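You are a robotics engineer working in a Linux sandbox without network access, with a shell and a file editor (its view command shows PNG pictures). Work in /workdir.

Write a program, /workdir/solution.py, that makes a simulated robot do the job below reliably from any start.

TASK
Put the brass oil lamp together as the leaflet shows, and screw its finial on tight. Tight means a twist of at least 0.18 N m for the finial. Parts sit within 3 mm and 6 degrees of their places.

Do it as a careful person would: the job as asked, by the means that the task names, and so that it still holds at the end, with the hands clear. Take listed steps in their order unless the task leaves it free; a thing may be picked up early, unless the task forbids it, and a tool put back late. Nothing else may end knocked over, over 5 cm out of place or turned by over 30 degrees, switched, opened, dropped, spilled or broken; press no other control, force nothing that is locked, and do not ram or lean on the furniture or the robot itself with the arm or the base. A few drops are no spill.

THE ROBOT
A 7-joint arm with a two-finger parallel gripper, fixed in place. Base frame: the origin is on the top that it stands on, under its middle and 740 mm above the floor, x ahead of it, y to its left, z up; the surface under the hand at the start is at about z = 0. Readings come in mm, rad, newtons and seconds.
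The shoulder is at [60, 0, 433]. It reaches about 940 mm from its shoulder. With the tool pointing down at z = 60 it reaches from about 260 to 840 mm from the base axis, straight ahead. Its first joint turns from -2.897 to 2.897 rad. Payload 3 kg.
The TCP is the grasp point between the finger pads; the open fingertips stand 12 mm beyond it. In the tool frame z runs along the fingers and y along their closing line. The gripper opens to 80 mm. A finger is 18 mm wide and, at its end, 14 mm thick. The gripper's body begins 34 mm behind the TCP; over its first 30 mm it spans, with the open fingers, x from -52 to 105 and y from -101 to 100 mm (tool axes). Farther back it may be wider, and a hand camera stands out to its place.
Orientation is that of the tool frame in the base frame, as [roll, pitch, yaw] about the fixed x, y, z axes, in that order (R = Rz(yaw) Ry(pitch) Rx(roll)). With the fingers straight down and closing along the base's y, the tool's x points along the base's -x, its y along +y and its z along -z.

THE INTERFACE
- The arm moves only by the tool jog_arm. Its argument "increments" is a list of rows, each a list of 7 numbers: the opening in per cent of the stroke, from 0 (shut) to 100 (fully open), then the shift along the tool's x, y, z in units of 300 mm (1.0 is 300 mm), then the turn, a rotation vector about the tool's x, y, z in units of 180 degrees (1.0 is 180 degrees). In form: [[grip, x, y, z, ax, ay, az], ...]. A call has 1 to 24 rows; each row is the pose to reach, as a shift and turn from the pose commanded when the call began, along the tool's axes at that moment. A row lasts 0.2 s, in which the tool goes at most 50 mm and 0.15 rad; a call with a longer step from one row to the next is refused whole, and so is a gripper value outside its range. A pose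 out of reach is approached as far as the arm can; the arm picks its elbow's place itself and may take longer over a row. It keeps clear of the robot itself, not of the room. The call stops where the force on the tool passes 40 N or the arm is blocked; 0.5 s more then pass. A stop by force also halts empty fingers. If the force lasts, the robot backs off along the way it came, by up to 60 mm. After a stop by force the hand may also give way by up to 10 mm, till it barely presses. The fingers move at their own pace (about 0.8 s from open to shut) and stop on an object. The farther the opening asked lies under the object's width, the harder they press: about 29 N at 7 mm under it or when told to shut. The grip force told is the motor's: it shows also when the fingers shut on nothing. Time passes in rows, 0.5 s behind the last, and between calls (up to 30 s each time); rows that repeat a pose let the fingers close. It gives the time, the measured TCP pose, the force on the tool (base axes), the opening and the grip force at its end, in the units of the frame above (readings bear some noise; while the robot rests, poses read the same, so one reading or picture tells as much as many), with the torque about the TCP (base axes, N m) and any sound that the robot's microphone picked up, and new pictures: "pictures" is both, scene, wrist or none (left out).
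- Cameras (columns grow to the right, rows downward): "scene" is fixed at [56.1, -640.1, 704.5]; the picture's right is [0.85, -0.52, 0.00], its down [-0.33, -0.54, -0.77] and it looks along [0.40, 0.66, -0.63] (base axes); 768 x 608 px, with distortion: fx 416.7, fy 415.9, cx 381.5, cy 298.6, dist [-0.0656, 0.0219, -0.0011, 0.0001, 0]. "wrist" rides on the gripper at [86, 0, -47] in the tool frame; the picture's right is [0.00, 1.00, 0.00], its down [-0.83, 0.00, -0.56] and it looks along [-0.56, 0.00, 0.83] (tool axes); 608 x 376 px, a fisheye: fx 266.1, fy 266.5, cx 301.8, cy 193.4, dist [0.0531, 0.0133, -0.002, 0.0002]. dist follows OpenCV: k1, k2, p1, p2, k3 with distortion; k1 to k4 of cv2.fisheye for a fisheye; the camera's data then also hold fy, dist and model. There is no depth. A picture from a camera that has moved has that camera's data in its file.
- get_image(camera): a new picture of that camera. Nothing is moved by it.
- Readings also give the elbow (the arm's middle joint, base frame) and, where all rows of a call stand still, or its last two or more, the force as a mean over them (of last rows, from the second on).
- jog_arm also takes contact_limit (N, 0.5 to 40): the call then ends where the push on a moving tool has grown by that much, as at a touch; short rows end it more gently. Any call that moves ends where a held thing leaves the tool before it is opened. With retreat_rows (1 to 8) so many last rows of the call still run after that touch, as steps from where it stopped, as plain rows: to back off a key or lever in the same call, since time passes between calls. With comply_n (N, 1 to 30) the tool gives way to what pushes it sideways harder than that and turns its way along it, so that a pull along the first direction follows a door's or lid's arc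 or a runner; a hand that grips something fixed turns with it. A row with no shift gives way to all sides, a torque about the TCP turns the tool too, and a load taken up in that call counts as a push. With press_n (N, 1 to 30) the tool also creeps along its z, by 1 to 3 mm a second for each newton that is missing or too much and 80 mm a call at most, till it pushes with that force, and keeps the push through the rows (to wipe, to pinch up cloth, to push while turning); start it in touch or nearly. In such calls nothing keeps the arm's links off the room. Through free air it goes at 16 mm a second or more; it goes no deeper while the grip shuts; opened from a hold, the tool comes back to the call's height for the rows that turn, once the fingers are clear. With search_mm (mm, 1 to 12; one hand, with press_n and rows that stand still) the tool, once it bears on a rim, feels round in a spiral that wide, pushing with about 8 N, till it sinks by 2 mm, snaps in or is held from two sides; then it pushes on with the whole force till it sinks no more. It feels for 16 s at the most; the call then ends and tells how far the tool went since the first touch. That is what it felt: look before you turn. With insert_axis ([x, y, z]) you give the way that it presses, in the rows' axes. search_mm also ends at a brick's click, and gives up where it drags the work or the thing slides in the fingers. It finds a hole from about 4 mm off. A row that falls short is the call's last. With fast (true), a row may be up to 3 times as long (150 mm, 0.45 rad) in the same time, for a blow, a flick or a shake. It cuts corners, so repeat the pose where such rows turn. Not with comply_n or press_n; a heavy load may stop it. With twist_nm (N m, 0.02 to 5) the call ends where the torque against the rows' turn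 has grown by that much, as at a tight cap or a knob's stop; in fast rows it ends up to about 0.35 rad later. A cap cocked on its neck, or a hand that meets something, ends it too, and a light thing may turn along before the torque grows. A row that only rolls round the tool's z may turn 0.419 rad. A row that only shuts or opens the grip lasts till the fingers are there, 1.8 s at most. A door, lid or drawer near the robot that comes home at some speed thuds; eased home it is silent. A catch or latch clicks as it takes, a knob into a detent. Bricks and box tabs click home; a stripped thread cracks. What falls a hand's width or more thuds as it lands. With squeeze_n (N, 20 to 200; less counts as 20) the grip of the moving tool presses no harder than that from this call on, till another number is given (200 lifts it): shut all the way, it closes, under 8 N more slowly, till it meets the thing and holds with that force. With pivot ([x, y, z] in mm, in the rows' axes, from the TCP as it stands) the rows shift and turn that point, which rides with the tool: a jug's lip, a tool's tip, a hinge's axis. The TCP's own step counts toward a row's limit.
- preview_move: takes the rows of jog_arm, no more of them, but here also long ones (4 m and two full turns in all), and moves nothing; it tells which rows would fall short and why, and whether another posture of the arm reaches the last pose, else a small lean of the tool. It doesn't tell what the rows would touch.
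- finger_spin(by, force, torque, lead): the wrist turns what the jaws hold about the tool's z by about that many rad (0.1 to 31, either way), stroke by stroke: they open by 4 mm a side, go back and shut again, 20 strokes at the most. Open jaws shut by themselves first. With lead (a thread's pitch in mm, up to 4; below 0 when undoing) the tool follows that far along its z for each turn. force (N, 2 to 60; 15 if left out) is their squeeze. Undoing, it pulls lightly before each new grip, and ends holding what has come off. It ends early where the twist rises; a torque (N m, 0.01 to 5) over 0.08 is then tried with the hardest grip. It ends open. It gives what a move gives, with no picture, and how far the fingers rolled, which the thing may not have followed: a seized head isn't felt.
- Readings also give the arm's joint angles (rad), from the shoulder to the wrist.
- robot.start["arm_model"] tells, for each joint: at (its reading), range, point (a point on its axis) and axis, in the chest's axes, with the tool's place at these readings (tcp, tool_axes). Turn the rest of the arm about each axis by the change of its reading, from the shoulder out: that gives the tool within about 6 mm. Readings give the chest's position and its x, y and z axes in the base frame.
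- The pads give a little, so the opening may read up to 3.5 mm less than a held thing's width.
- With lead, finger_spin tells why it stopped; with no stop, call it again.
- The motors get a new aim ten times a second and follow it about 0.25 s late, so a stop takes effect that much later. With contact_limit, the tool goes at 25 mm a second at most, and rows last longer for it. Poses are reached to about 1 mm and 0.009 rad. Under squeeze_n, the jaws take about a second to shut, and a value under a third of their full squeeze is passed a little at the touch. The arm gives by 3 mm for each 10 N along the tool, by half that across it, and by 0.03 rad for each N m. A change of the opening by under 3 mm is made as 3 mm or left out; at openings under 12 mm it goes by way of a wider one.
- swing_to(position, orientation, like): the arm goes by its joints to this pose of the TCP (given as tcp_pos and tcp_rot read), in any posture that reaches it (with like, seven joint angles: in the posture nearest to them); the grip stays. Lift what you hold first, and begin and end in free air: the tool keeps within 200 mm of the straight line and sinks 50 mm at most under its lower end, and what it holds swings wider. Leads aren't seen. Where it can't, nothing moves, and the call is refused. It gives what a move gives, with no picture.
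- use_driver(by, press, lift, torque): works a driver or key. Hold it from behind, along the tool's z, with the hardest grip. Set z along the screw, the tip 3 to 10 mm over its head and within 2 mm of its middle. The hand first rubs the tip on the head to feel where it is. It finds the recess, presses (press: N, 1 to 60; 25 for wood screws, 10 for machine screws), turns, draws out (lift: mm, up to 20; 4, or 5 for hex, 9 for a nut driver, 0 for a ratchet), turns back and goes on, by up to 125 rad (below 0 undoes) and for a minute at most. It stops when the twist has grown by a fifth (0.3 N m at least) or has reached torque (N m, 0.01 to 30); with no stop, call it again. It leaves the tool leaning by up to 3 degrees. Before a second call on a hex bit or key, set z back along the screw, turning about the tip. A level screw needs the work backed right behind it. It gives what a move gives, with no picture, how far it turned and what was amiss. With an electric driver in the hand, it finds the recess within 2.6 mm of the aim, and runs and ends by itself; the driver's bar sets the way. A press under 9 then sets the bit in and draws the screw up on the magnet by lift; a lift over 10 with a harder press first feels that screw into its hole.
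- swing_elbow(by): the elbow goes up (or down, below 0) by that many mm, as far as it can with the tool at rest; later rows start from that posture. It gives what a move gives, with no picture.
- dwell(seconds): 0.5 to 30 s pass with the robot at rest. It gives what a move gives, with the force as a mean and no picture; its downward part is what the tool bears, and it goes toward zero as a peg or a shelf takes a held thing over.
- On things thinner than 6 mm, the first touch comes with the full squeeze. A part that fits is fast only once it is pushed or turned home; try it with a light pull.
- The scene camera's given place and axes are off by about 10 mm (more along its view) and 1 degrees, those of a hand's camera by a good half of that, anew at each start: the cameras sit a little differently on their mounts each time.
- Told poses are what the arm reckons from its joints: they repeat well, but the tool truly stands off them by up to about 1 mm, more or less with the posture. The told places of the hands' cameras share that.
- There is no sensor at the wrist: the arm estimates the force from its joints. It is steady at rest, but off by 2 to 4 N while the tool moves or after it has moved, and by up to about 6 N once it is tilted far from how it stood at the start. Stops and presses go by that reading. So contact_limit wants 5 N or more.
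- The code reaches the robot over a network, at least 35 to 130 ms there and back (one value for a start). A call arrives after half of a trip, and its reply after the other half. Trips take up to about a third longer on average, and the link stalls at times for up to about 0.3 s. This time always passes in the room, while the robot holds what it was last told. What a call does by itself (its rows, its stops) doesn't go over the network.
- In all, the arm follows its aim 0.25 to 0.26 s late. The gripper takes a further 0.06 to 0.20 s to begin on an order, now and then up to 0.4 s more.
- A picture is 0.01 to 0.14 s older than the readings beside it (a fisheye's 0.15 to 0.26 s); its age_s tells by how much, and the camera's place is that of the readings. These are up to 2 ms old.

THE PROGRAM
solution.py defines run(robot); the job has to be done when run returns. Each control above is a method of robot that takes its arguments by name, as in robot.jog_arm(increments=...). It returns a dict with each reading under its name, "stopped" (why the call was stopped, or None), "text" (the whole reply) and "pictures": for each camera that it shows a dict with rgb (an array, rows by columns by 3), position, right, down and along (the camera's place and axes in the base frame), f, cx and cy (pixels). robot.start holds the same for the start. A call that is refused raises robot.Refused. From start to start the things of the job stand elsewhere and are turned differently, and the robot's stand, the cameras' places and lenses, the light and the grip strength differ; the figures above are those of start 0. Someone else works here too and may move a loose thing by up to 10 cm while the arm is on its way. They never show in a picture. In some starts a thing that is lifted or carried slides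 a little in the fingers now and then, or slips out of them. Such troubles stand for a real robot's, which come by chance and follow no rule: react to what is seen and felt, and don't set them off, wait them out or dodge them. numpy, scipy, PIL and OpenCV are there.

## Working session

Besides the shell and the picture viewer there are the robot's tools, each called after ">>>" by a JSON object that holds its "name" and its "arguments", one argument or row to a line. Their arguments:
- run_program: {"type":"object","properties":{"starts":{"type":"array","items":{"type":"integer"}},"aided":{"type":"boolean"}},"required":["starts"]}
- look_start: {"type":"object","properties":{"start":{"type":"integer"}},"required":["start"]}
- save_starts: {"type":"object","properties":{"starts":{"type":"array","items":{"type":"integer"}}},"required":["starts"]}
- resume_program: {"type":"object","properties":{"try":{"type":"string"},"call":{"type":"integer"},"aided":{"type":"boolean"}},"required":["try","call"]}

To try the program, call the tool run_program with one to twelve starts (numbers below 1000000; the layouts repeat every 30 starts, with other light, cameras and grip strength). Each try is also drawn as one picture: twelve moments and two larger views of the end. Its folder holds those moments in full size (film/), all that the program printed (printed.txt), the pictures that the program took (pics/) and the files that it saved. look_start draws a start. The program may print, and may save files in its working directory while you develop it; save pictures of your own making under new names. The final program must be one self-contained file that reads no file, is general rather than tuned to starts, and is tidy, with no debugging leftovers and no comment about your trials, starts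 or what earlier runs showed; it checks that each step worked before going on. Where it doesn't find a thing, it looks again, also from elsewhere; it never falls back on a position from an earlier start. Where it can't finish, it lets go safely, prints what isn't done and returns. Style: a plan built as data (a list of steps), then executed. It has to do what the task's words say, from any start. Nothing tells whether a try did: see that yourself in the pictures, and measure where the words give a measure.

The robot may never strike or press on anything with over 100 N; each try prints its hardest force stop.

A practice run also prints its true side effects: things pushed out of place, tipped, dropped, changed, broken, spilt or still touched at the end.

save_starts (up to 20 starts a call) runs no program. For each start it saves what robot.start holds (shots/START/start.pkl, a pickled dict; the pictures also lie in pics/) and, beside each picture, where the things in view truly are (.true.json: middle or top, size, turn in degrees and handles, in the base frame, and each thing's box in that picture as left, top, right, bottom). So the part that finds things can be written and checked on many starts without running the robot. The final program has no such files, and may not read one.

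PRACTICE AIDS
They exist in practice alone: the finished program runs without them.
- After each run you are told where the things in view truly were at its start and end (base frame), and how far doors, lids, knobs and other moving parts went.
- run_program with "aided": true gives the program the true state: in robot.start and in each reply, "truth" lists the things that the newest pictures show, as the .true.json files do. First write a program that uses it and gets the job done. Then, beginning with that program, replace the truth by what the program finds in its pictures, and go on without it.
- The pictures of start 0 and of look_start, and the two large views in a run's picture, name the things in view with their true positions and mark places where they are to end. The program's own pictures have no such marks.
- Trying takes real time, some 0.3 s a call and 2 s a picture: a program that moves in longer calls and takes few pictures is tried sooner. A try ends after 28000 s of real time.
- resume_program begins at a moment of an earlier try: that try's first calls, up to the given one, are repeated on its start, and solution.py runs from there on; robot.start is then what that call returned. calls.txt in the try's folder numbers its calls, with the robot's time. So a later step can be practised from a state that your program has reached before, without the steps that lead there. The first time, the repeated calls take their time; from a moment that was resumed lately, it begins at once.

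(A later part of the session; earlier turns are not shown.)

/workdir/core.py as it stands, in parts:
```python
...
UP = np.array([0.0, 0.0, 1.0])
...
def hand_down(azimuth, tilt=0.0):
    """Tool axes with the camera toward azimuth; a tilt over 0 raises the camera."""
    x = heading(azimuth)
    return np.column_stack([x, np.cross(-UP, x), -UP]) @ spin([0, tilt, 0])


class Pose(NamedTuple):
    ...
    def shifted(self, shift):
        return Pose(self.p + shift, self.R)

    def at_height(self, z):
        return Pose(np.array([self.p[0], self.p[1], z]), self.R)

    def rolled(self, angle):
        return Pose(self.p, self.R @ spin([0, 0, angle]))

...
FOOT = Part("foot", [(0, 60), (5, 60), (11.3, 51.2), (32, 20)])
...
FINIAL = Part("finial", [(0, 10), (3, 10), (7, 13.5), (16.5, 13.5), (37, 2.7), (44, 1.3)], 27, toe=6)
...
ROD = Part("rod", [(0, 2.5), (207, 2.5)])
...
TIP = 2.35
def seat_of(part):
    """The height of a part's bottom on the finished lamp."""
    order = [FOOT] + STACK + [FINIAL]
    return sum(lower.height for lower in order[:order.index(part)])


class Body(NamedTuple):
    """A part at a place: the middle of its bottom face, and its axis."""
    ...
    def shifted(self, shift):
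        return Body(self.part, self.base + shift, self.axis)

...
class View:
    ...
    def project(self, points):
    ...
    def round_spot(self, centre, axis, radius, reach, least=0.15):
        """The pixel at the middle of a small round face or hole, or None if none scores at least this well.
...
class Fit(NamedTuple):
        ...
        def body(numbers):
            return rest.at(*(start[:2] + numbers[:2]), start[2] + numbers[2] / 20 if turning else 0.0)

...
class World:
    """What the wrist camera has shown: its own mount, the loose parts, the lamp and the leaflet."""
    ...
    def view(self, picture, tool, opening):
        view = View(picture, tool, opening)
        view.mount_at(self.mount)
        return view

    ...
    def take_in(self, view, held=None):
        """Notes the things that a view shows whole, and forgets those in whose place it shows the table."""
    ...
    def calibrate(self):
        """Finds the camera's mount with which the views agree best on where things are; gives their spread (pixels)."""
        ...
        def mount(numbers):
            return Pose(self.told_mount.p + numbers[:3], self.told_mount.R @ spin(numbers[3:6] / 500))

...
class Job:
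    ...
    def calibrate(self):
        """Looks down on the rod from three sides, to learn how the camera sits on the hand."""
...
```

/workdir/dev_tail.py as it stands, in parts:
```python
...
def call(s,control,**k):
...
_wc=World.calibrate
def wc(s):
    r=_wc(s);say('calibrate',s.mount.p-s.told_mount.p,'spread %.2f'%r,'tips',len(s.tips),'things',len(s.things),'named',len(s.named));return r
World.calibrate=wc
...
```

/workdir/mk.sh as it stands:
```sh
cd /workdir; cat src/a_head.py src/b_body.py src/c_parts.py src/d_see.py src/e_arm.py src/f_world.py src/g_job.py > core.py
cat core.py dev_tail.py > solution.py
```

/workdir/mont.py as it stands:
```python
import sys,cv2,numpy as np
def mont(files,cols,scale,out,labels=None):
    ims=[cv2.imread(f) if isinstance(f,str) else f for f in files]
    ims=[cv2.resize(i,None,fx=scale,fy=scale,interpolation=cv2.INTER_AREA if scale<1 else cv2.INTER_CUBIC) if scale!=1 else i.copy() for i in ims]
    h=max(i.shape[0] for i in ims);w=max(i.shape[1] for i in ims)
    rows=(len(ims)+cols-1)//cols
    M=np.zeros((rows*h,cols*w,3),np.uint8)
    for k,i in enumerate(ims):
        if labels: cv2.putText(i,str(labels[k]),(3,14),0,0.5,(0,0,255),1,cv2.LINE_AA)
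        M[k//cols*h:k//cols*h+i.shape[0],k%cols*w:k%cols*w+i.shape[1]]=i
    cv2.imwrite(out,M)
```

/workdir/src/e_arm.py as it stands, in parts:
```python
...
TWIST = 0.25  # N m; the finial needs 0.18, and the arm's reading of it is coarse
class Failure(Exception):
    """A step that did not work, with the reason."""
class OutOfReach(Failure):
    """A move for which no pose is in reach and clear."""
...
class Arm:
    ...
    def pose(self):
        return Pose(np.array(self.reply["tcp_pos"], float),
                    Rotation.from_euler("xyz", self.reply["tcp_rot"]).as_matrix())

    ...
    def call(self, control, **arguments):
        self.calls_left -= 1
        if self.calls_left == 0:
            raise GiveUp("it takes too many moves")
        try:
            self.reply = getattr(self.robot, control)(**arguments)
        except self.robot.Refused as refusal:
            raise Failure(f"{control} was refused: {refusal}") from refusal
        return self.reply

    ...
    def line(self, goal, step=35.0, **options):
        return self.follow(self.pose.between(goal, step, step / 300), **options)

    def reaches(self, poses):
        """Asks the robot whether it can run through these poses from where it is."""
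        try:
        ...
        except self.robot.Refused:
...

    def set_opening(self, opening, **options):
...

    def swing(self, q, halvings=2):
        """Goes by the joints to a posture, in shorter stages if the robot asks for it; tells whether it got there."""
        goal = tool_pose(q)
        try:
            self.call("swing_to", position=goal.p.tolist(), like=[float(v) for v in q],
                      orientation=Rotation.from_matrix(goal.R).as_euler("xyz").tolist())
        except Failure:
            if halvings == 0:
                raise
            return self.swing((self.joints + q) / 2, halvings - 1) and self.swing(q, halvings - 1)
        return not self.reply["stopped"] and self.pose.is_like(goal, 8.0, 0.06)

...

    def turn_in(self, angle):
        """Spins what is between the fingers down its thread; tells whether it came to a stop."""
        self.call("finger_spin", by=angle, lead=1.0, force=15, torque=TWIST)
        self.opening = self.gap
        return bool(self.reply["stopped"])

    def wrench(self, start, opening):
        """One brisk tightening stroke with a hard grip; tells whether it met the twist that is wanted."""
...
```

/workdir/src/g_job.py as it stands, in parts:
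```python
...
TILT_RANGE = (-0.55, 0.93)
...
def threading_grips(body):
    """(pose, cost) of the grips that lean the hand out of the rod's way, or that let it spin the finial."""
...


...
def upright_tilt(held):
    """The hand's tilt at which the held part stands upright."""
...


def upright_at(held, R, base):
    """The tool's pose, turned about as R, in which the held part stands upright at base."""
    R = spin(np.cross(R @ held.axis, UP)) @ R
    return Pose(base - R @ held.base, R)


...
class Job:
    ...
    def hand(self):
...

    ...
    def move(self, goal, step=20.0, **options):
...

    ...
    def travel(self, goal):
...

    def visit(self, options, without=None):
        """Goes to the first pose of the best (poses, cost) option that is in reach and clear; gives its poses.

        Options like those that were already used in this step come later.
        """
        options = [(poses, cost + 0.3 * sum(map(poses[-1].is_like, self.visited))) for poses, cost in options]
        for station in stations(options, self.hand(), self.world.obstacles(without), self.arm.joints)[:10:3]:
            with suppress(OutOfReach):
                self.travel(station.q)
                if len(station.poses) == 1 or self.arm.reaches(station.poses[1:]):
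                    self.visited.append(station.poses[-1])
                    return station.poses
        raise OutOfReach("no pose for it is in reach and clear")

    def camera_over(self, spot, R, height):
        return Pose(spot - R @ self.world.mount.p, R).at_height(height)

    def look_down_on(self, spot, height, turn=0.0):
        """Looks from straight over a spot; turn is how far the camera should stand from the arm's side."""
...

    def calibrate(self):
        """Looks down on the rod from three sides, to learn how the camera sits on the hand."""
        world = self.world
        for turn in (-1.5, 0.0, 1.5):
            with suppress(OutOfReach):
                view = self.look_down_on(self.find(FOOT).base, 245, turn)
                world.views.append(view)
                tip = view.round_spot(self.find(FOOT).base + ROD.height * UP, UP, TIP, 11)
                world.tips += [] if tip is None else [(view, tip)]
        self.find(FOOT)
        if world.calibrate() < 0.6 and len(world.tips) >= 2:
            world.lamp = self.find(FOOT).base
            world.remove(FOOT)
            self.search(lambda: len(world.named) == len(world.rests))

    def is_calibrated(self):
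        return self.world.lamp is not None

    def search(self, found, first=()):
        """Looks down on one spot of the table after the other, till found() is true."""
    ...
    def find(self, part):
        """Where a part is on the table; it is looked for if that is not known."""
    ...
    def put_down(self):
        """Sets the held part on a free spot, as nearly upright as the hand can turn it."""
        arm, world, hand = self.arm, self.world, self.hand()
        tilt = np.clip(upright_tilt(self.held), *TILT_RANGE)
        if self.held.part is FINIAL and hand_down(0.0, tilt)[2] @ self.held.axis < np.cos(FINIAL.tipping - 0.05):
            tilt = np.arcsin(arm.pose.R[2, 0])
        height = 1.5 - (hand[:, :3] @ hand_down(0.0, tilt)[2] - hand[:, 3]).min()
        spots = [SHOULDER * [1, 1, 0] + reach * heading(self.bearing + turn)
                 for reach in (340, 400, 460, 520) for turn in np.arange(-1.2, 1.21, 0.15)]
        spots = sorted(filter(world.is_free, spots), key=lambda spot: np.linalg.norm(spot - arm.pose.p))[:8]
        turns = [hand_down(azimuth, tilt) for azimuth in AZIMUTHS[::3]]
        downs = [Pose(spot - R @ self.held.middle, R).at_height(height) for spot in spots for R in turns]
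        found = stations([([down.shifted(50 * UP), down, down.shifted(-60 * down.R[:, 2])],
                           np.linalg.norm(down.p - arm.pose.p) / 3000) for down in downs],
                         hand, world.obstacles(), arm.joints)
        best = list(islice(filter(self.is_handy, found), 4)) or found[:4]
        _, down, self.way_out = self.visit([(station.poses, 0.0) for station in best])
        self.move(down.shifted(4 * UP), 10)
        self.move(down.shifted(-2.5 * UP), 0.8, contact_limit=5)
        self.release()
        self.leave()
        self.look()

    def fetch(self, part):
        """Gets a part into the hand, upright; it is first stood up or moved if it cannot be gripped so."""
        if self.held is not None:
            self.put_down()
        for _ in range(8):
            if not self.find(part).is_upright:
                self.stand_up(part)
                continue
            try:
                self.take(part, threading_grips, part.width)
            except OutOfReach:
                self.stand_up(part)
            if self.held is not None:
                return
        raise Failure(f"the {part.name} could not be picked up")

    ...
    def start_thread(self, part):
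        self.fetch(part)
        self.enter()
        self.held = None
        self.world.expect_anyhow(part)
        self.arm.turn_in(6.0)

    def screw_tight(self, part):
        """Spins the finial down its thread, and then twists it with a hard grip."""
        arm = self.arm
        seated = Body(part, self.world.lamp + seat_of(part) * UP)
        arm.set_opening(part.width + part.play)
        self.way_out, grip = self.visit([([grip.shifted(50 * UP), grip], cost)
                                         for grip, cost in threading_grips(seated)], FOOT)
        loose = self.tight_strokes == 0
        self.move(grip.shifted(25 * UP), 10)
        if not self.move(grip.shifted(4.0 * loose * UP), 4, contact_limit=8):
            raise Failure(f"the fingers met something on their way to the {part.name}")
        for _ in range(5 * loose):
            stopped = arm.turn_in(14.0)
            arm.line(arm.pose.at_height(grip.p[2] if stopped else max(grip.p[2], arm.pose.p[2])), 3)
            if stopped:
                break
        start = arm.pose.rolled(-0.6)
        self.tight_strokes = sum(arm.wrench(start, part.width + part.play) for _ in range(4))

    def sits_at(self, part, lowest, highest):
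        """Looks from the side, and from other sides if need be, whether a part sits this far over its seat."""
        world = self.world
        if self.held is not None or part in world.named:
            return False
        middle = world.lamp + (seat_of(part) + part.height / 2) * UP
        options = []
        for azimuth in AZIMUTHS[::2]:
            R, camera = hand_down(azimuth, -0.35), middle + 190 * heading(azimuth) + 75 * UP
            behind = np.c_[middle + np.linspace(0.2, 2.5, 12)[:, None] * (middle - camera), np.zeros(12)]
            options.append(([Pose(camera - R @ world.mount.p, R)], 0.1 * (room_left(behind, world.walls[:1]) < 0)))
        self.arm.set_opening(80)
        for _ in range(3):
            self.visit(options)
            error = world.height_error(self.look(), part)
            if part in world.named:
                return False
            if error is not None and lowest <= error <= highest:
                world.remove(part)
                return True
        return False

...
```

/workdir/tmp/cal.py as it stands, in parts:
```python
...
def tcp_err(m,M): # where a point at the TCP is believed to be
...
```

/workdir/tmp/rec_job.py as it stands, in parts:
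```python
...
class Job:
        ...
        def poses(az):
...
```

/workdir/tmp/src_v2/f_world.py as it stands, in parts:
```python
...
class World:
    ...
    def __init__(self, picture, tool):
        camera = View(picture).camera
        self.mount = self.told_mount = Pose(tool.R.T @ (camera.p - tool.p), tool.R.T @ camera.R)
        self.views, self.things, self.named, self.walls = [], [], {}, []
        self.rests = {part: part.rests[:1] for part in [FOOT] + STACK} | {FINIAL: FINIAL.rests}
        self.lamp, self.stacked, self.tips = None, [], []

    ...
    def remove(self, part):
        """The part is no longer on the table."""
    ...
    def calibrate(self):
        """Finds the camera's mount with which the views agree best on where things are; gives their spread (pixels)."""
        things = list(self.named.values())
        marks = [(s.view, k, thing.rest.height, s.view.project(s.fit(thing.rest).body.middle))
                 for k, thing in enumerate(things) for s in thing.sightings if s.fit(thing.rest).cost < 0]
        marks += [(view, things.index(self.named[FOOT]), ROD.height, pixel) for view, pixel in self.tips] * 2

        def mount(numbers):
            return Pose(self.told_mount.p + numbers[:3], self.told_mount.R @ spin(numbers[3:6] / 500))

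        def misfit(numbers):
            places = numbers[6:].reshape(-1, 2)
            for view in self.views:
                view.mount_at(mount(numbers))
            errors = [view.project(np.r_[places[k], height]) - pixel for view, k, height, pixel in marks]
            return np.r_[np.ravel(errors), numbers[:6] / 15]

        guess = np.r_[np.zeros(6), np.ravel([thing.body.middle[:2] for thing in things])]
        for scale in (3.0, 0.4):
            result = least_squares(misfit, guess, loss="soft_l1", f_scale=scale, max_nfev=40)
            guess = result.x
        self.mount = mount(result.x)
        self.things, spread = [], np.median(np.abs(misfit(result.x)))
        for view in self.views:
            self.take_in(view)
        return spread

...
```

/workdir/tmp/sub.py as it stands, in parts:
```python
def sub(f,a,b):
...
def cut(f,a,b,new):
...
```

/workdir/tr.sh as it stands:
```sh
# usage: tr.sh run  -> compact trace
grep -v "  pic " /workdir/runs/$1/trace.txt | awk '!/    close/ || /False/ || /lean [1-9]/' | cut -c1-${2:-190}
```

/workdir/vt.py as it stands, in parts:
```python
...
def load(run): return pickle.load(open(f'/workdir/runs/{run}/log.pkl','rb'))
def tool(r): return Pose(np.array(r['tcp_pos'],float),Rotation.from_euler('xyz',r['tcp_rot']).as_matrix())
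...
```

View /workdir/tmp/m.png

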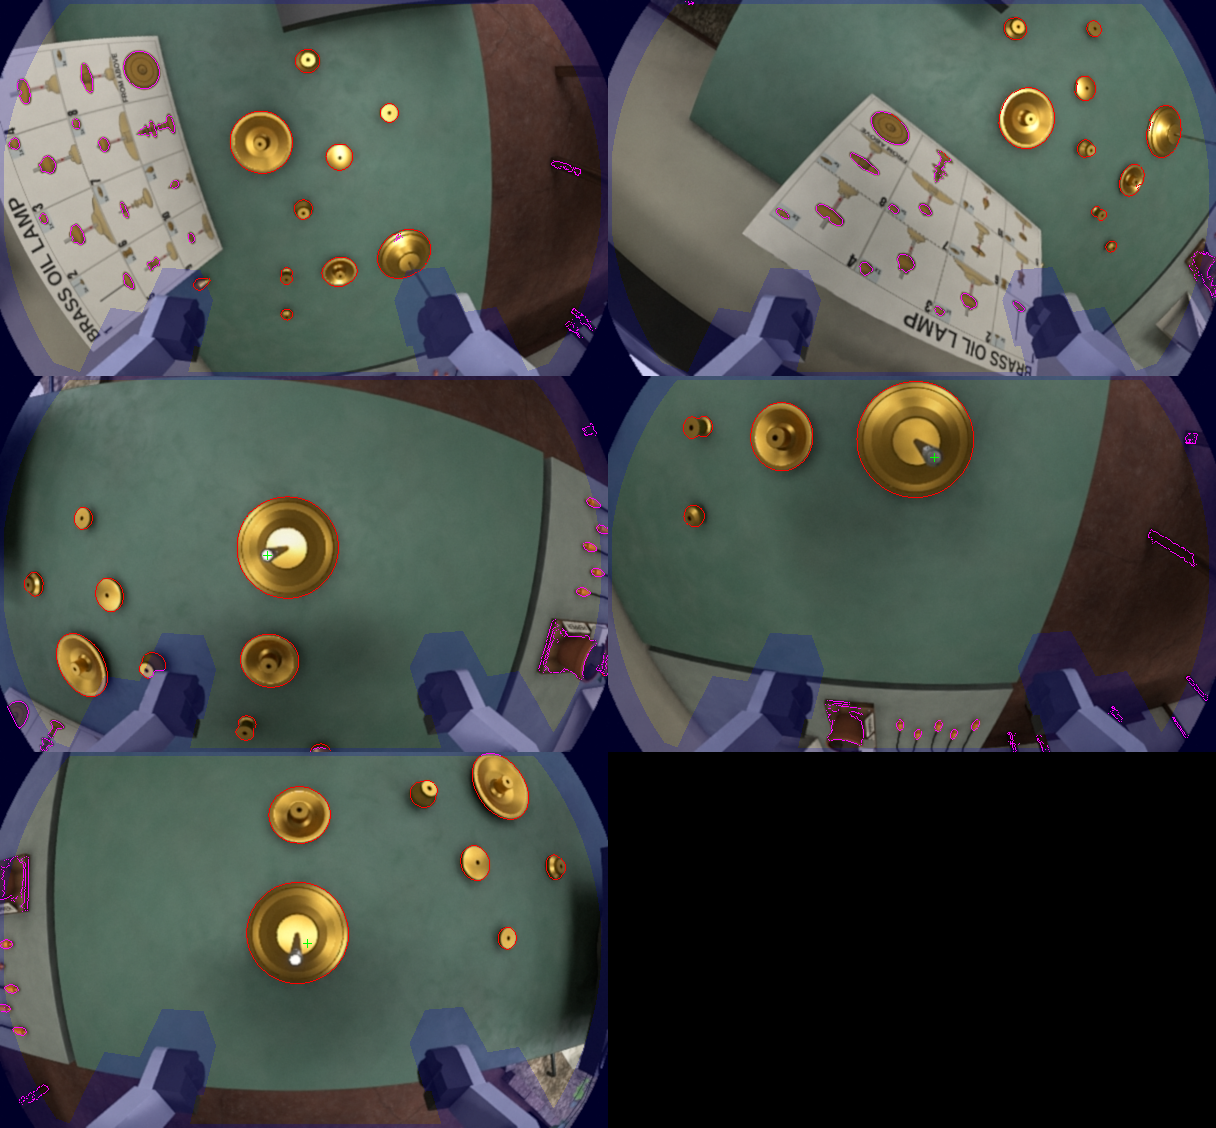

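```bash
cd /workdir; ls runs/*/mount.pkl | wc -l; cat > tmp/cal3.py <<'EOF'
import sys; sys.path.insert(0,'/workdir'); sys.path.insert(0,'/workdir/tmp')
from vt import *
import core, glob, os
np.set_printoptions(precision=1,suppress=True,linewidth=200)
from cal import tcp_err
def go(run):
    log=load(run);M=Pose(*pickle.load(open(f'runs/{run}/mount.pkl','rb')))
    w=World(log[0][1]['pictures']['wrist'],tool(log[0][1]));first=True;close=[];out=[run]
    for tag,r,d in log:
        if not tag.startswith(('survey','calibrate>look')): break
        if first and tag.startswith('calib'): w.calibrate();out+=['survey',len(w.views),tcp_err(w.mount,M)];first=False
        v=w.view(r['pictures']['wrist'],tool(r),80);w.take_in(v);w.views.append(v)
        if not first: close.append(v)
    s=w.calibrate();out+=['notips %.2f'%s,tcp_err(w.mount,M)]
    for k in range(2):
        tip=w.named[FOOT].body.base+207*UP;w.tips=[];sc=[]
        for v in close:
            p=v.round_spot(tip,UP,TIP,9 if k==0 else 3);sc.append(round(float(v.last_score),2))
            if p is not None: w.tips.append((v,p))
        s=w.calibrate();tip=w.named[FOOT].body.base+207*UP
        out+=['tips %.2f'%s,sc,tcp_err(w.mount,M),[round(float(np.linalg.norm(v.project(tip)-p)),1) for v,p in w.tips]]
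    return out
from multiprocessing import Pool
for o in Pool(2).imap(go,[p.split('/')[1] for p in sorted(glob.glob('runs/*/mount.pkl'))]): print(*o)
EOF
OMP_NUM_THREADS=1 timeout 560 python3 tmp/cal3.py
```

```text
12
023_start14 survey 3 [-1.3 -3.1 -5.6] notips 0.12 [-1.9  0.8 -0.3] tips 0.23 [0.5, 0.46, 0.52] [-0.4 -0.1  0.1] [1.5, 2.5, 1.4] tips 0.23 [0.5, 0.46, 0.52] [-0.3 -0.1  0.1] [1.6, 2.6, 1.4]
025_start0 survey 3 [-2.2  5.2 -5.9] notips 0.12 [-0.6  0.2  0.8] tips 0.13 [0.56, 0.47, 0.55] [-0.2 -0.1  0.7] [1.3, 0.4, 0.8] tips 0.13 [0.56, 0.47, 0.55] [-0.2 -0.1  0.7] [1.3, 0.4, 0.8]
025_start1 survey 3 [-3.2 -3.  -3.8] notips 0.10 [-1.1  0.9  0. ] tips 0.13 [0.25, 0.56, 0.53] [-0.7 -0.   0.2] [2.4, 2.9, 2.6] tips 0.13 [0.25, 0.56, 0.53] [-0.7 -0.   0.2] [2.4, 2.9, 2.6]
025_start3 survey 3 [ 0.1  3.4 -0.5] notips 0.10 [ 0.7 -0.  -0.8] tips 0.13 [0.54, 0.38, 0.56] [ 0.8 -0.3 -0.8] [1.0, 0.7, 1.2] tips 0.13 [0.55, 0.38, 0.56] [ 0.8 -0.3 -0.8] [1.1, 0.7, 1.3]
025_start4 survey 3 [-0.5  1.6  5.6] notips 0.11 [-0.6  0.1  1.3] tips 0.13 [0.48, 0.47, 0.56] [-0.2 -0.4  1.2] [1.2, 1.0, 1.2] tips 0.13 [0.48, 0.47, 0.56] [-0.2 -0.4  1.2] [1.1, 0.9, 1.2]
025_start5 survey 3 [-2.3  0.8  1.9] notips 0.11 [-1.5 -0.   0.8] tips 0.14 [0.17, 0.47, 0.46] [-0.6 -0.4  1. ] [1.0, 1.5, 0.9] tips 0.14 [0.17, 0.47, 0.46] [-0.6 -0.4  1. ] [1.0, 1.5, 0.9]
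027_start1 survey 3 [-2.4 -2.6 -4.2] notips 0.12 [-0.9  0.8 -0.2] tips 0.16 [0.31, 0.57, 0.54] [-0.6  0.  -0.1] [1.9, 2.4, 2.2] tips 0.16 [0.31, 0.57, 0.54] [-0.6  0.  -0. ] [1.9, 2.4, 2.2]
027_start2 survey 3 [-3.   2.6 -2.8] notips 0.10 [-0.9  0.1 -0.6] tips 0.11 [0.54, 0.51, 0.49] [ 0.1 -0.5 -0.7] [0.9, 0.9, 0.8] tips 0.11 [0.54, 0.52, 0.5] [ 0.1 -0.5 -0.8] [0.9, 0.9, 0.9]
027_start22 survey 2 [-4.6 -0.8 -8.9] notips 0.16 [-0.5  0.1  0.5] tips 0.16 [0.55, 0.29, 0.54] [-0.2  0.1  0.2] [0.5, 0.8, 0.4] tips 0.16 [0.55, 0.29, 0.54] [-0.2  0.1  0.2] [0.5, 0.8, 0.4]
027_start26 survey 6 [ -5.5   0.4 -11. ] notips 0.11 [-0.3  0.3  0. ] tips 0.14 [0.49, 0.3, 0.58] [-0.5  0.1  0.1] [1.6, 0.7, 2.2] tips 0.14 [0.48, 0.3, 0.58] [-0.5  0.1  0.1] [1.6, 0.8, 2.2]
027_start3 survey 3 [ 0.3  3.6 -1.2] notips 0.10 [ 0.7 -0.4  0.1] tips 0.11 [0.54, 0.3, 0.46] [ 0.1 -0.7  0.2] [1.5, 2.2, 1.6] tips 0.12 [0.54, 0.3, 0.46] [ 0.1 -0.7  0.2] [1.5, 2.2, 1.5]
027_start5 survey 3 [-2.   1.9  1.7] notips 0.12 [-1.8 -0.2  1. ] tips 0.15 [0.28, 0.49, 0.43] [-0.7 -0.5  1.1] [0.7, 1.3, 1.0] tips 0.15 [0.28, 0.49, 0.43] [-0.7 -0.4  1.1] [0.7, 1.3, 1.0]
```

```bash
cd /workdir; grep -h "finger_spin" runs/02[57]*/trace.txt | sed 's/tcp.*F \[/F [/' | cut -c1-230 | head -60; sh tr.sh 027_start26 | tail -40
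```

```text
 507.9   ! finger_spin start_thread F [0.6, 0.3, 2.8]   6.004
 574.3   ! finger_spin screw_tight F [1.3, 0.1, 0.7]   13.998
 627.0   ! finger_spin screw_tight F [1.8, 1.3, 1.6]   13.998
 662.7   ! finger_spin screw_tight F [-0.6, 1.3, 3.4] the twist at the wrist rose to the torque asked for  3.979
 501.2   ! finger_spin start_thread F [0.1, 1.0, 0.1]   6.004
 567.5   ! finger_spin screw_tight F [-0.3, 0.0, -1.4]   13.998
 621.8   ! finger_spin screw_tight F [-0.6, 0.8, -0.2]   13.998
 650.0   ! finger_spin screw_tight F [-0.3, -0.4, -1.4] the twist at the wrist rose to the torque asked for  3.456
 529.2   ! finger_spin start_thread F [-0.9, 0.8, 0.4]   6.004
 596.8   ! finger_spin screw_tight F [-1.3, 1.5, 0.7]   13.998
 650.0   ! finger_spin screw_tight F [-1.2, 1.0, -0.6]   13.998
 678.5   ! finger_spin screw_tight F [-1.4, 1.1, 0.8] the twist at the wrist rose to the torque asked for  3.752
 813.5   ! finger_spin start_thread F [-0.8, 0.0, -0.9]   6.004
 866.0   ! finger_spin screw_tight F [-8.6, -2.7, 0.7] the force on the tool passed its limit at 40 N (the readings are from after the stop); the commanded pose is n  8.622
 967.1   ! finger_spin screw_tight F [-1.3, -0.6, 0.2]   13.998
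1006.5   ! finger_spin screw_tight F [-1.0, -0.4, 0.0] the twist at the wrist rose to the torque asked for  6.126
 691.0   ! finger_spin start_thread F [0.0, 0.1, 0.0]   6.004
 758.3   ! finger_spin screw_tight F [-0.4, -0.1, -1.0]   13.998
 811.4   ! finger_spin screw_tight F [0.2, 0.5, 0.2]   13.998
 856.0   ! finger_spin screw_tight F [0.2, -0.6, -0.6] the twist at the wrist rose to the torque asked for  4.782
 557.4   ! finger_spin start_thread F [0.4, 0.7, 0.4] the force on the tool passed its limit at 40 N (the readings are from after the stop); the commanded pose is n  6.004
 524.2   ! finger_spin start_thread F [0.3, -0.3, -0.2]   6.004
 602.1   ! finger_spin screw_tight F [0.7, -1.4, -0.4]   13.998
 655.0   ! finger_spin screw_tight F [0.4, -0.1, -0.1]   13.998
 684.9   ! finger_spin screw_tight F [1.9, -1.1, -0.2] the twist at the wrist rose to the torque asked for  3.979
 544.5   ! finger_spin start_thread F [2.4, -0.1, -0.3]   6.004
 609.7   ! finger_spin screw_tight F [1.1, -0.2, -1.3]   13.998
 662.4   ! finger_spin screw_tight F [1.8, -0.3, 0.8]   13.998
 689.9   ! finger_spin screw_tight F [1.4, -0.6, 0.0] the twist at the wrist rose to the torque asked for  3.281
 494.1 search ['finial']
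 509.3 take finial threading_grips True q [ 1.6  0.5  0.   2.3 -0.   0.4  0. ] tilt 0.01 gap 26.4 N 21.2
 515.6     close finial False n 0 bore 0 res 0.00
 515.6     close finial False n 0 bore 0 res 0.00
 515.6 sight lamp [163.7 304.9   0. ] [-0.3  0.9] q [-0.5  1.   1.7  2.8 -1.2  1.1 -0.3]
 525.8   ! jog_arm start_thread>enter tcp [163.1 305.2 219.7] gap 26.1 F [-1.4, 0.2, 1.9] stopped in row 3: it sank and bears again, or is held from two sides; the commanded pose is now the 
 525.8 enter [ -0.1   0.3 201.9]
 557.4   ! finger_spin start_thread tcp [164.6 306.9 220.1] gap 41.2 F [0.4, 0.7, 0.4] the force on the tool passed its limit at 40 N (the readings are from after the stop); the commanded po
 568.6     height finial 5.0 [   5. 1059. 1173.] [164.0, 305.0, 223.0]
 568.6 sits_at finial True real 624 q [ 0.8  0.   0.2  2.4  0.1  1.  -2.9]
 576.7   ! refused swing_to was refused: it found no way there; nothing moved
 577.9   ! refused swing_to was refused: it found no way there; nothing moved
 578.8   ! refused swing_to was refused: it found no way there; nothing moved
 578.8   X travel Failure swing_to was refused: it found no way there; nothing moved
 578.8   X visit Failure swing_to was refused: it found no way there; nothing moved
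 579.8   ! refused swing_to was refused: it found no way there; nothing moved
 581.2   ! refused swing_to was refused: it found no way there; nothing moved
 582.0   ! refused swing_to was refused: it found no way there; nothing moved
 582.0   X travel Failure swing_to was refused: it found no way there; nothing moved
 582.0   X visit Failure swing_to was refused: it found no way there; nothing moved
 583.0   ! refused swing_to was refused: it found no way there; nothing moved
 584.2   ! refused swing_to was refused: it found no way there; nothing moved
 584.2   ! refused swing_to was refused: it found no way there; nothing moved
 584.2   X travel Failure swing_to was refused: it found no way there; nothing moved
 584.2   X visit Failure swing_to was refused: it found no way there; nothing moved
 585.3   ! refused swing_to was refused: it found no way there; nothing moved
 585.3   ! refused swing_to was refused: it found no way there; nothing moved
 586.5   ! refused swing_to was refused: it found no way there; nothing moved
 586.5   X travel Failure swing_to was refused: it found no way there; nothing moved
 586.5   X visit Failure swing_to was refused: it found no way there; nothing moved
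 587.5   ! refused swing_to was refused: it found no way there; nothing moved
 587.5   ! refused swing_to was refused: it found no way there; nothing moved
 587.5   ! refused swing_to was refused: it found no way there; nothing moved
 587.5   X travel Failure swing_to was refused: it found no way there; nothing moved
 587.5   X visit Failure swing_to was refused: it found no way there; nothing moved
 588.9   ! refused swing_to was refused: it found no way there; nothing moved
 588.9   ! refused swing_to was refused: it found no way there; nothing moved
 588.9   ! refused swing_to was refused: it found no way there; nothing moved
 588.9   X travel Failure swing_to was refused: it found no way there; nothing moved
 588.9   X visit Failure swing_to was refused: it found no way there; nothing moved
```

```bash
cd /workdir; sh tr.sh 027_start2 210 | tail -70
```

```text
 532.6 sight lamp [295.8 228.2   0. ] [0.8 0.2] q [ 0.8  0.2 -0.   2.3 -0.   1.3 -0. ]
 539.0 enter [ -0.3   0.5 200.1]
 552.6     height ball -0.5 [ -0.5 374.5 415. ] [295.0, 228.0, 152.0]
 552.6 sits_at ball True real 580 q [ 0.5  0.2  0.2  2.4  0.1  0.9 -2.9]
 572.4 take small dish threading_grips True q [ 1.5  0.5 -0.   2.4 -0.1  1.  -0. ] tilt 0.72 gap 21.4 N 42.8
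 575.9     close small dish moved [-0.2 -0.1  0.3] lean 1 n 59 bore 1 res 0.11 err [-0.  -0.5  0.5] tilt 8
 575.9 sight lamp [295.6 228.    0. ] [ 0.6 -0. ] q [0.7 0.1 0.  2.4 0.  1.2 0. ]
 582.5 enter [ -0.4   0.  199.8]
 594.6     height small dish 0.5 [   0.5 2332.5 2504. ] [295.0, 228.0, 173.0]
 594.6 sits_at small dish True real 622 q [ 0.5  0.1  0.2  2.4  0.1  0.9 -2.9]
 615.2 take cone threading_grips True q [-0.5  0.4 -0.1  2.5 -0.   0.9 -0. ] tilt 0.72 gap 29.0 N 42.6
 619.2 sight lamp [295.8 227.8   0. ] [ 0.8 -0.2] q [0.7 0.2 0.1 2.3 0.  1.3 0. ]
 625.5 enter [  0.2  -0.4 199.8]
 636.7     height cone 0.0 [  0. 391. 523.] [295.0, 227.0, 190.0]
 636.7 sits_at cone True real 663 q [ 0.4  0.1  0.2  2.4  0.1  1.  -2.9]
 657.3 take finial moving_grips True q [0.7 0.9 0.2 1.7 0.1 1.4 0.3] tilt 0.90 gap 28.1 N 42.7
 668.0   ! jog_arm start_thread>fetch>stand_up>put_down>move tcp [229.8 424.3  20. ] gap 28.1 F [-0.5, 0.3, 0.5] stopped in row 8: the force on the tool changed by as much as was asked; the commanded pose now l
 671.5 put_down []
 675.8 search ['finial']
 685.4 take finial threading_grips False q [ 1.2  0.4  0.   2.5 -0.   0.2 -0. ] tilt -0.00 gap 43.0 N 0.1
 699.4 take finial threading_grips True q [ 1.   0.4  0.   2.4 -0.   0.3  0. ] tilt 0.00 gap 26.5 N 42.9
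 705.7   ! refused swing_to was refused: it found no way there; nothing moved
 706.6   ! refused swing_to was refused: it found no way there; nothing moved
 706.6   ! refused swing_to was refused: it found no way there; nothing moved
 706.6   X travel Failure swing_to was refused: it found no way there; nothing moved
 706.6   X visit Failure swing_to was refused: it found no way there; nothing moved
 706.6   X sight Failure swing_to was refused: it found no way there; nothing moved
 706.6   X enter Failure swing_to was refused: it found no way there; nothing moved
 706.6 sits_at finial False real 732 q [-0.9  1.2  1.7  2.8 -1.3  1.3 -0.7]
 718.0   ! jog_arm start_thread>fetch>put_down>move tcp [228.9 427.8  17.9] gap 26.5 F [-0.7, -0.4, -0.1] stopped in row 9: the force on the tool changed by as much as was asked; the commanded pose now lies on 
 721.6 put_down [('finial', array([229.3, 427.3,  22. ]), array([0., 0., 1.]))]
 736.6 take finial threading_grips True q [ 1.2  0.4  0.   2.5 -0.   0.3 -1.8] tilt 0.00 gap 26.5 N 43.1
 743.1   ! refused swing_to was refused: it found no way there; nothing moved
 744.0   ! refused swing_to was refused: it found no way there; nothing moved
 744.0   ! refused swing_to was refused: it found no way there; nothing moved
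 744.0   X travel Failure swing_to was refused: it found no way there; nothing moved
 744.0   X visit Failure swing_to was refused: it found no way there; nothing moved
 744.0   X sight Failure swing_to was refused: it found no way there; nothing moved
 744.0   X enter Failure swing_to was refused: it found no way there; nothing moved
 744.0 sits_at finial False real 772 q [-0.9  1.2  1.7  2.8 -1.3  1.3 -0.7]
 752.8   ! jog_arm start_thread>fetch>put_down>move tcp [228.4 427.1  27. ] gap 25.2 F [-0.5, 0.1, -0.2] stopped in row 6: the force on the tool passed its limit at 40 N (the readings are from after the stop); 
 754.2   ! jog_arm start_thread>fetch>put_down>move tcp [228.5 427.   27. ] gap 25.2 F [-0.4, 0.2, 0.5] stopped in row 4: the force on the tool changed by as much as was asked; the commanded pose now lies on th
 757.5 put_down [('finial', array([228.8, 426.9,  22. ]), array([0., 0., 1.]))]
 773.6 take finial threading_grips True q [ 1.2  0.4 -0.   2.5  0.   0.3  0.7] tilt -0.00 gap 26.5 N 43.3
 776.9     close finial moved [ 0.2 -0.2 -0.8] lean 1 n 44 bore 0 res 0.18 err [ 1.5 -0.5 -1. ] tilt 0
 776.9 sight lamp [295.4 228.2   0. ] [0.4 0.2] q [ 0.7 -0.2 -0.1  2.9 -0.   0.5  1.1]
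 786.2   ! jog_arm start_thread>enter tcp [295.9 227.7 220.5] gap 26.5 F [-1.2, 1.2, 0.4] stopped in row 3: it sank and bears again, or is held from two sides; the commanded pose is now the measured o  
 786.2 enter [  1.   -0.9 201.6]
 813.5   ! finger_spin start_thread tcp [295.3 227.9 219.9] gap 41.8 F [-0.8, 0.0, -0.9]   6.004
 822.8     height finial 6.5 [   6.5 1128.5 1241. ] [295.0, 228.0, 223.0]
 822.8 sits_at finial True real 876 q [ 0.6  0.   0.   2.4  0.1  1.  -2.9]
 866.0   ! finger_spin screw_tight tcp [299.3 225.5 221.1] gap 26.7 F [-8.6, -2.7, 0.7] the force on the tool passed its limit at 40 N (the readings are from after the stop); the commanded pose is n  8.622
 868.6   before 156.0 -8.0
 869.7   ! jog_arm screw_tight tcp [300.6 223.9 213.3] gap 27.3 F [-5.6, -4.8, -2.7] stopped in row 3: the arm was blocked (hand on something outside); the commanded pose is now the measured one  
 875.2   wrench False (127.0, -8.0)
 883.6   wrench False (95.0, -8.0)
 890.9   wrench False (61.0, -8.0)
 898.9   wrench False (26.0, -8.0)
 901.2   ! detour 3
 967.1   ! finger_spin screw_tight tcp [296.2 229.2 216.1] gap 41.6 F [-1.3, -0.6, 0.2]   13.998
1006.5   ! finger_spin screw_tight tcp [296.2 229.3 214.2] gap 41.6 F [-1.0, -0.4, 0.0] the twist at the wrist rose to the torque asked for  6.126
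1011.9   ! jog_arm screw_tight tcp [296.2 229.2 213.7] gap 26.5 F [0.5, 0.2, 0.4] stopped in row 2: the torque grew by the amount asked; the commanded pose is now the measured one  
1014.0   wrench True (-98.0, -8.0)
1017.7   ! jog_arm screw_tight tcp [296.2 229.1 214.5] gap 26.5 F [2.5, 0.6, 0.4] stopped in row 3: the torque grew by the amount asked; the commanded pose is now the measured one  
1019.6   wrench True (-115.0, -8.0)
1023.7   ! jog_arm screw_tight tcp [296.5 229.3 214.3] gap 26.2 F [-0.5, -0.5, 0.3] stopped in row 2: the torque grew by the amount asked; the commanded pose is now the measured one  
1025.8   wrench True (-123.0, -8.0)
1032.7   wrench False (-129.0, -8.0)
1041.9     height finial 0.0 [  0. 907. 955.] [296.0, 229.0, 218.0]
1041.9 sits_at finial True real 1239 q [ 0.5  0.   0.2  2.4  0.1  1.  -2.9]
```

```bash
cd /workdir; cp -r src tmp/src_v3; cat tmp/sub.py; cat > tmp/e30.py <<'EOF'
import sys; sys.path.insert(0,'/workdir/tmp')
from sub import *
sub('e_arm.py','''            raise Failure(f"{control} was refused: {refusal}") from refusal''','''            raise OutOfReach(f"{control} was refused: {refusal}") from refusal''')
sub('e_arm.py','''        except Failure:
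            if halvings == 0:''','''        except OutOfReach:
            if halvings == 0:''')
sub('e_arm.py','''    def turn_in(self, angle):
        """Spins what is between the fingers down its thread; tells whether it came to a stop."""
        self.call("finger_spin", by=angle, lead=1.0, force=15, torque=TWIST)
        self.opening = self.gap
        return bool(self.reply["stopped"])
''','''    def turn_in(self, angle, opening):
        """Spins what is between the fingers down its thread and lets it go; tells whether the twist has risen."""
        stopped = self.call("finger_spin", by=angle, lead=1.0, force=15, torque=TWIST)["stopped"]
        self.set_opening(opening)
        if stopped and "twist" not in stopped:
            raise Failure(f"the spinning was cut short: {stopped}")
        return bool(stopped)
''')
sub('g_job.py','''            with suppress(OutOfReach):
                self.travel(station.q)
                if len(station.poses) == 1 or self.arm.reaches(station.poses[1:]):
                    self.visited.append(station.poses[-1])
                    return station.poses
''','''            self.visited.append(station.poses[-1])
            with suppress(OutOfReach):
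                self.travel(station.q)
                if len(station.poses) == 1 or self.arm.reaches(station.poses[1:]):
                    return station.poses
''')
sub('g_job.py','Options like those that were already used in this step come later.','Options like those that were already tried in this step come later.')
cut('g_job.py','    def calibrate(self):','    def is_calibrated','''    def calibrate(self):
        """Looks down on the rod from three sides, to learn how the camera sits on the hand."""
        world, views = self.world, []
        for turn in (-1.5, 0.0, 1.5):
            with suppress(OutOfReach):
                views.append(self.look_down_on(self.find(FOOT).base, 245, turn))
                world.views.append(views[-1])
        self.find(FOOT)
        world.calibrate()
        tip = self.find(FOOT).base + ROD.height * UP
        tips = [(view, pixel) for view in views if (pixel := view.round_spot(tip, UP, TIP, 6)) is not None]
        if len(tips) >= 2 and world.calibrate(tips) < 0.6:
            world.lamp = self.find(FOOT).base
            world.remove(FOOT)
            self.search(lambda: len(world.named) == len(world.rests))

''')
sub('f_world.py','self.lamp, self.stacked, self.tips = None, [], []','self.lamp, self.stacked = None, []')
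sub('f_world.py','''    def calibrate(self):
        """Finds the camera's mount with which the views agree best on where things are; gives their spread (pixels)."""
''','''    def calibrate(self, tips=()):
        """Finds the camera's mount with which the views agree best on where things are; gives their spread (pixels).

        tips: (view, pixel) where the rod's tip was seen.
        """
''')
sub('f_world.py','for view, pixel in self.tips] * 2','for view, pixel in tips] * 2')
sub('g_job.py','''        tilt = np.clip(upright_tilt(self.held), *TILT_RANGE)
        if self.held.part is FINIAL and hand_down(0.0, tilt)[2] @ self.held.axis < np.cos(FINIAL.tipping - 0.05):
            tilt = np.arcsin(arm.pose.R[2, 0])
''','''        tilt = setting_tilt(self.held)
''')
sub('g_job.py','''def upright_at(''','''def setting_tilt(held):
    """The hand's tilt at which to set a part down: as upright as can be, but a finial that would topple on its side."""
    upright = upright_tilt(held)
    tilt = np.clip(upright, *TILT_RANGE)
    if held.part is FINIAL and hand_down(0.0, tilt)[2] @ held.axis < np.cos(0.45):
        return np.clip(upright - np.copysign(1.45, upright), *TILT_RANGE)
    return tilt


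def upright_at(''')
sub('g_job.py','''        """Sets the held part on a free spot, as nearly upright as the hand can turn it."""''','''        """Sets the held part on a free spot from which it is easy to pick up again."""''')
sub('g_job.py','''        self.move(down.shifted(4 * UP), 10)
        self.move(down.shifted(-2.5 * UP), 0.8, contact_limit=5)
''','''        self.move(down.shifted(16 * UP), 10)
        if self.move(down.shifted(4 * UP), 2, contact_limit=9):
            self.move(down.shifted(-2.5 * UP), 0.8, contact_limit=5)
''')
sub('g_job.py','self.arm.turn_in(6.0)','self.arm.turn_in(6.0, part.width + part.play)')
cut('g_job.py','    def screw_tight(self, part):','    def sits_at','''    def screw_tight(self, part):
        """Spins the finial down its thread, and then twists it with a hard grip."""
        arm, opening = self.arm, part.width + part.play
        seated = Body(part, self.world.lamp + seat_of(part) * UP)
        arm.set_opening(opening)
        self.way_out, grip = self.visit([([grip.shifted(50 * UP), grip], cost)
                                         for grip, cost in threading_grips(seated)], FOOT)
        loose = self.tight_strokes == 0
        self.move(grip.shifted(25 * UP), 10)
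        if not self.move(grip.shifted(4.0 * loose * UP), 4, contact_limit=8):
            raise Failure(f"the fingers met something on their way to the {part.name}")
        for _ in range(5 * loose):
            if arm.turn_in(14.0, opening):
                break
            arm.line(grip.at_height(max(grip.p[2], arm.pose.p[2])), 20)
        self.tight_strokes = sum(arm.wrench(grip.rolled(-0.6), opening) for _ in range(4))

''')
EOF
python3 tmp/e30.py; sed -i 's/^def wc(s):/def wc(s,tips=()):/; s/r=_wc(s);say/r=_wc(s,tips);say/; s/len(s.tips)/len(tips)/' dev_tail.py; grep -n "finger_spin" -A12 tmp/fake.py | head -40; python3 - <<'EOF'
import pickle
L=pickle.load(open('/workdir/runs/027_start1/log.pkl','rb'))
for t,r,d in L[-12:]: print(t,r['tcp_pos'],r['tcp_rot'],r['joint angles'])
EOF
grep -n "finger_spin" runs/027_start1/calls.txt | cut -c1-400; tail -30 runs/027_start1/calls.txt | cut -c1-200
```

```text
def sub(f,a,b):
    f='/workdir/src/'+f;s=open(f).read();assert s.count(a)==1,(f,a,s.count(a));open(f,'w').write(s.replace(a,b))
def cut(f,a,b,new):
    f='/workdir/src/'+f;s=open(f).read();i=s.index(a);j=s.index(b,i) if b else len(s);open(f,'w').write(s[:i]+new+s[j:])
47:    def finger_spin(s,**k): s.gap=35;return s.rep('stop')
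48-class FJ(Job):
49-    def __init__(s,w,rob):
50-        s.arm=Arm(rob);s.world=w;s.bearing=bearing_of(np.mean([t.body.base for t in w.things],axis=0))
51-        s.held=None;s.way_out=None;s.visited=[];s.last_seen={};s.tight_strokes=0;rob.job=s;s.notes=[]
52-    def take(s,p,g,w): s.aim=p;s.notes.append(p.name[:2]+g.__name__[0]);super().take(p,g,w)
53-    def release(s):
54-        b=s.held.carried_by(s.arm.pose);super().release()
55-        if np.hypot(*(b.base-s.world.lamp)[:2])>20:
56-            p=b.part;t=Thing();t.body=p.rests[0].at(*b.middle[:2]) if b.axis[2]>np.cos(p.tipping) else p.rests[1].at(*b.middle[:2],np.arctan2(b.axis[1],b.axis[0]))
57-            s.world.things.append(t);s.world.named[p]=t
58-def variant(n):
59-    B,_=bodies(n%30);leaf=LEAF[n%30]
start_thread>fetch>stand_up>put_down [506.1, -164.6, 56.6] [-3.134, -0.93, 1.564] [-1.164, 0.979, 0.555, 1.979, 0.283, 0.934, 0.654]
start_thread>fetch>take [506.4, -115.4, 138.6] [-3.141, -0.002, 2.271] [-0.243, 0.384, -0.007, 2.498, 0.012, 0.262, 0.609]
start_thread>fetch>take [506.4, -116.1, 57.5] [-3.14, 0.0, 2.27] [-0.244, 0.634, -0.005, 2.41, 0.023, 0.099, 0.6]
start_thread>fetch>take [505.8, -115.3, 17.9] [-3.14, 0.0, 2.27] [-0.244, 0.757, -0.003, 2.349, 0.026, 0.035, 0.599]
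start_thread>enter>sight [480.0, 90.9, 246.5] [-3.138, -0.002, 2.616] [0.257, 0.002, -0.044, 2.63, -0.003, 0.513, 0.74]
is_on_thread>sits_at [497.7, 87.6, 282.4] [3.14, 0.349, -0.351] [-0.059, 0.093, 0.202, 2.335, 0.168, 1.031, -2.756]
screw_tight [407.1, 126.5, 214.2] [-3.136, 0.007, 2.805] [0.155, -0.04, 0.199, 2.826, -0.002, 0.354, 0.695]
screw_tight [407.5, 126.4, 214.3] [-3.138, 0.007, 2.838] [0.157, -0.04, 0.197, 2.824, 0.002, 0.354, 0.656]
screw_tight [406.9, 126.5, 213.9] [-3.136, 0.0, -3.059] [0.175, -0.04, 0.18, 2.824, 0.007, 0.358, 0.265]
screw_tight [407.2, 126.5, 214.3] [-3.138, 0.005, 2.807] [0.155, -0.04, 0.199, 2.826, 0.007, 0.354, 0.684]
screw_tight [407.2, 126.6, 214.3] [-3.135, 0.004, -3.108] [0.171, -0.04, 0.183, 2.824, 0.0, 0.354, 0.321]
is_tight>sits_at [498.3, 88.0, 282.6] [3.14, 0.354, -0.347] [-0.047, 0.096, 0.19, 2.328, 0.168, 1.04, -2.759]
256:256 529.2 s finger_spin
266:266 596.8 s finger_spin
268:268 650.0 s finger_spin
270:270 678.5 s finger_spin
267 597.8 s jog_arm
268 650.0 s finger_spin
269 651.0 s jog_arm
270 678.5 s finger_spin
271 679.5 s jog_arm
272 680.3 s jog_arm
273 682.3 s jog_arm
274 683.7 s jog_arm
275 685.1 s jog_arm
276 686.3 s jog_arm
277 687.1 s jog_arm
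278 688.9 s jog_arm
279 690.1 s jog_arm
280 691.1 s jog_arm
281 692.3 s jog_arm
282 693.1 s jog_arm
283 694.3 s jog_arm
284 695.7 s jog_arm
285 697.3 s jog_arm
286 698.5 s jog_arm
287 699.3 s jog_arm
288 701.3 s jog_arm
289 702.7 s jog_arm
290 703.8 s jog_arm
291 705.0 s jog_arm
292 705.8 s jog_arm
293 707.2 s jog_arm
294 708.6 s jog_arm
295 713.6 s swing_to
296 714.4 s jog_arm
```

```bash
cd /workdir; sed -i "s/return s.rep('stop')/return s.rep('twist')/" tmp/fake.py; sh mk.sh; cat tmp/fake.py | sed -n 58,120p; OMP_NUM_THREADS=1 NP=2 timeout 570 python3 tmp/fake.py $(seq 0 29) 2>&1 | cut -c1-200
```

```text
def variant(n):
    B,_=bodies(n%30);leaf=LEAF[n%30]
    if n<30: return B,leaf
    rng=np.random.default_rng(n)
    while True:
        a=rng.uniform(-.3,.3);R=spin([0,0,a]);d=np.r_[rng.uniform(-40,40,2),0];c=B[FOOT].base
        mv=lambda p:(R@(p-c)+c+d)[:2]
        loose=[p for p in B if p is not FOOT];small=[p for p in loose if p.radius<30];to=dict(zip(small,rng.permutation(small)))
        N={p:(FINIAL.rests[1] if p is FINIAL else p.rests[0]).at(*mv(B[to.get(p,p)].middle),rng.uniform(0,6.3)) for p in B}
        L=(mv(np.r_[leaf[0],0]),leaf[1]+np.degrees(a))
        r={p:np.linalg.norm((b.middle-SHOULDER)[:2]) for p,b in N.items()}
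        if not 290<r[FOOT]<680 or max(r.values())>840: continue
        if any(STAND[0].distance(np.r_[b.middle[:2],80][None])[0]<max(18,p.radius-5) for p,b in N.items()): continue
        return N,L
def trial(n):
    B,leaf=variant(n);w=FW(B,leaf);b=bearing_of(w.lamp)
    rob=Rob(core.solve_joints(Pose(SHOULDER+400*heading(b),hand_down(b+np.pi,.25)).at_height(400),[b,0,0,2.2,0,.5,0]));j=FJ(w,rob);t=time.time();res='ok'
    out=io.StringIO()
    with contextlib.redirect_stdout(out):
        for step in PLAN[2:]:
            try: carry_out(j,step)
            except GiveUp: res='FAIL '+step.text;break
    extra=[k for k in j.notes if k[2]!="t"]
    return '%d %s %s swings %d len %.0f %.0fs %s'%(n,res,' '.join(extra),rob.swings,rob.length,time.time()-t,sorted(set(out.getvalue().splitlines())) or '')
if __name__=='__main__':
    from multiprocessing import Pool
    with Pool(int(__import__("os").environ.get("NP",2))) as P:
        for r in P.imap(trial,map(int,sys.argv[1:])): print(r,flush=True)
0 ok fim swings 41 len 55 24s 
1 ok fim fim swings 49 len 71 27s 
2 ok fim swings 44 len 69 19s 
3 ok fim swings 44 len 62 22s 
4 ok fim swings 50 len 54 16s 
5 ok fim swings 42 len 55 24s 
6 ok fim fie fim swings 49 len 61 17s 
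7 ok fim swings 47 len 65 21s 
8 ok fim swings 55 len 52 18s 
9 ok fim fim swings 48 len 52 27s 
10 ok fim swings 64 len 43 20s 
11 ok fim fim swings 51 len 61 17s 
12 ok fim swings 51 len 55 20s 
13 ok fim fim swings 49 len 57 19s 
14 ok fim swings 68 len 46 16s 
15 ok fim swings 46 len 50 17s 
16 ok fim swings 45 len 50 21s 
17 ok fim fim swings 52 len 65 22s 
18 ok dim fim swings 48 len 48 28s 
19 ok fim swings 50 len 48 31s 
20 ok fim swings 53 len 48 22s 
21 ok fim swings 44 len 51 18s 
22 ok fim fie fim swings 56 len 51 33s 
23 ok fim fim swings 59 len 72 24s 
24 ok fim swings 56 len 53 31s 
25 ok fim swings 45 len 53 17s 
26 ok fim fim swings 43 len 69 24s 
27 ok fim swings 48 len 59 26s 
28 ok fim swings 44 len 53 18s 
29 ok fim swings 51 len 54 26s 
```

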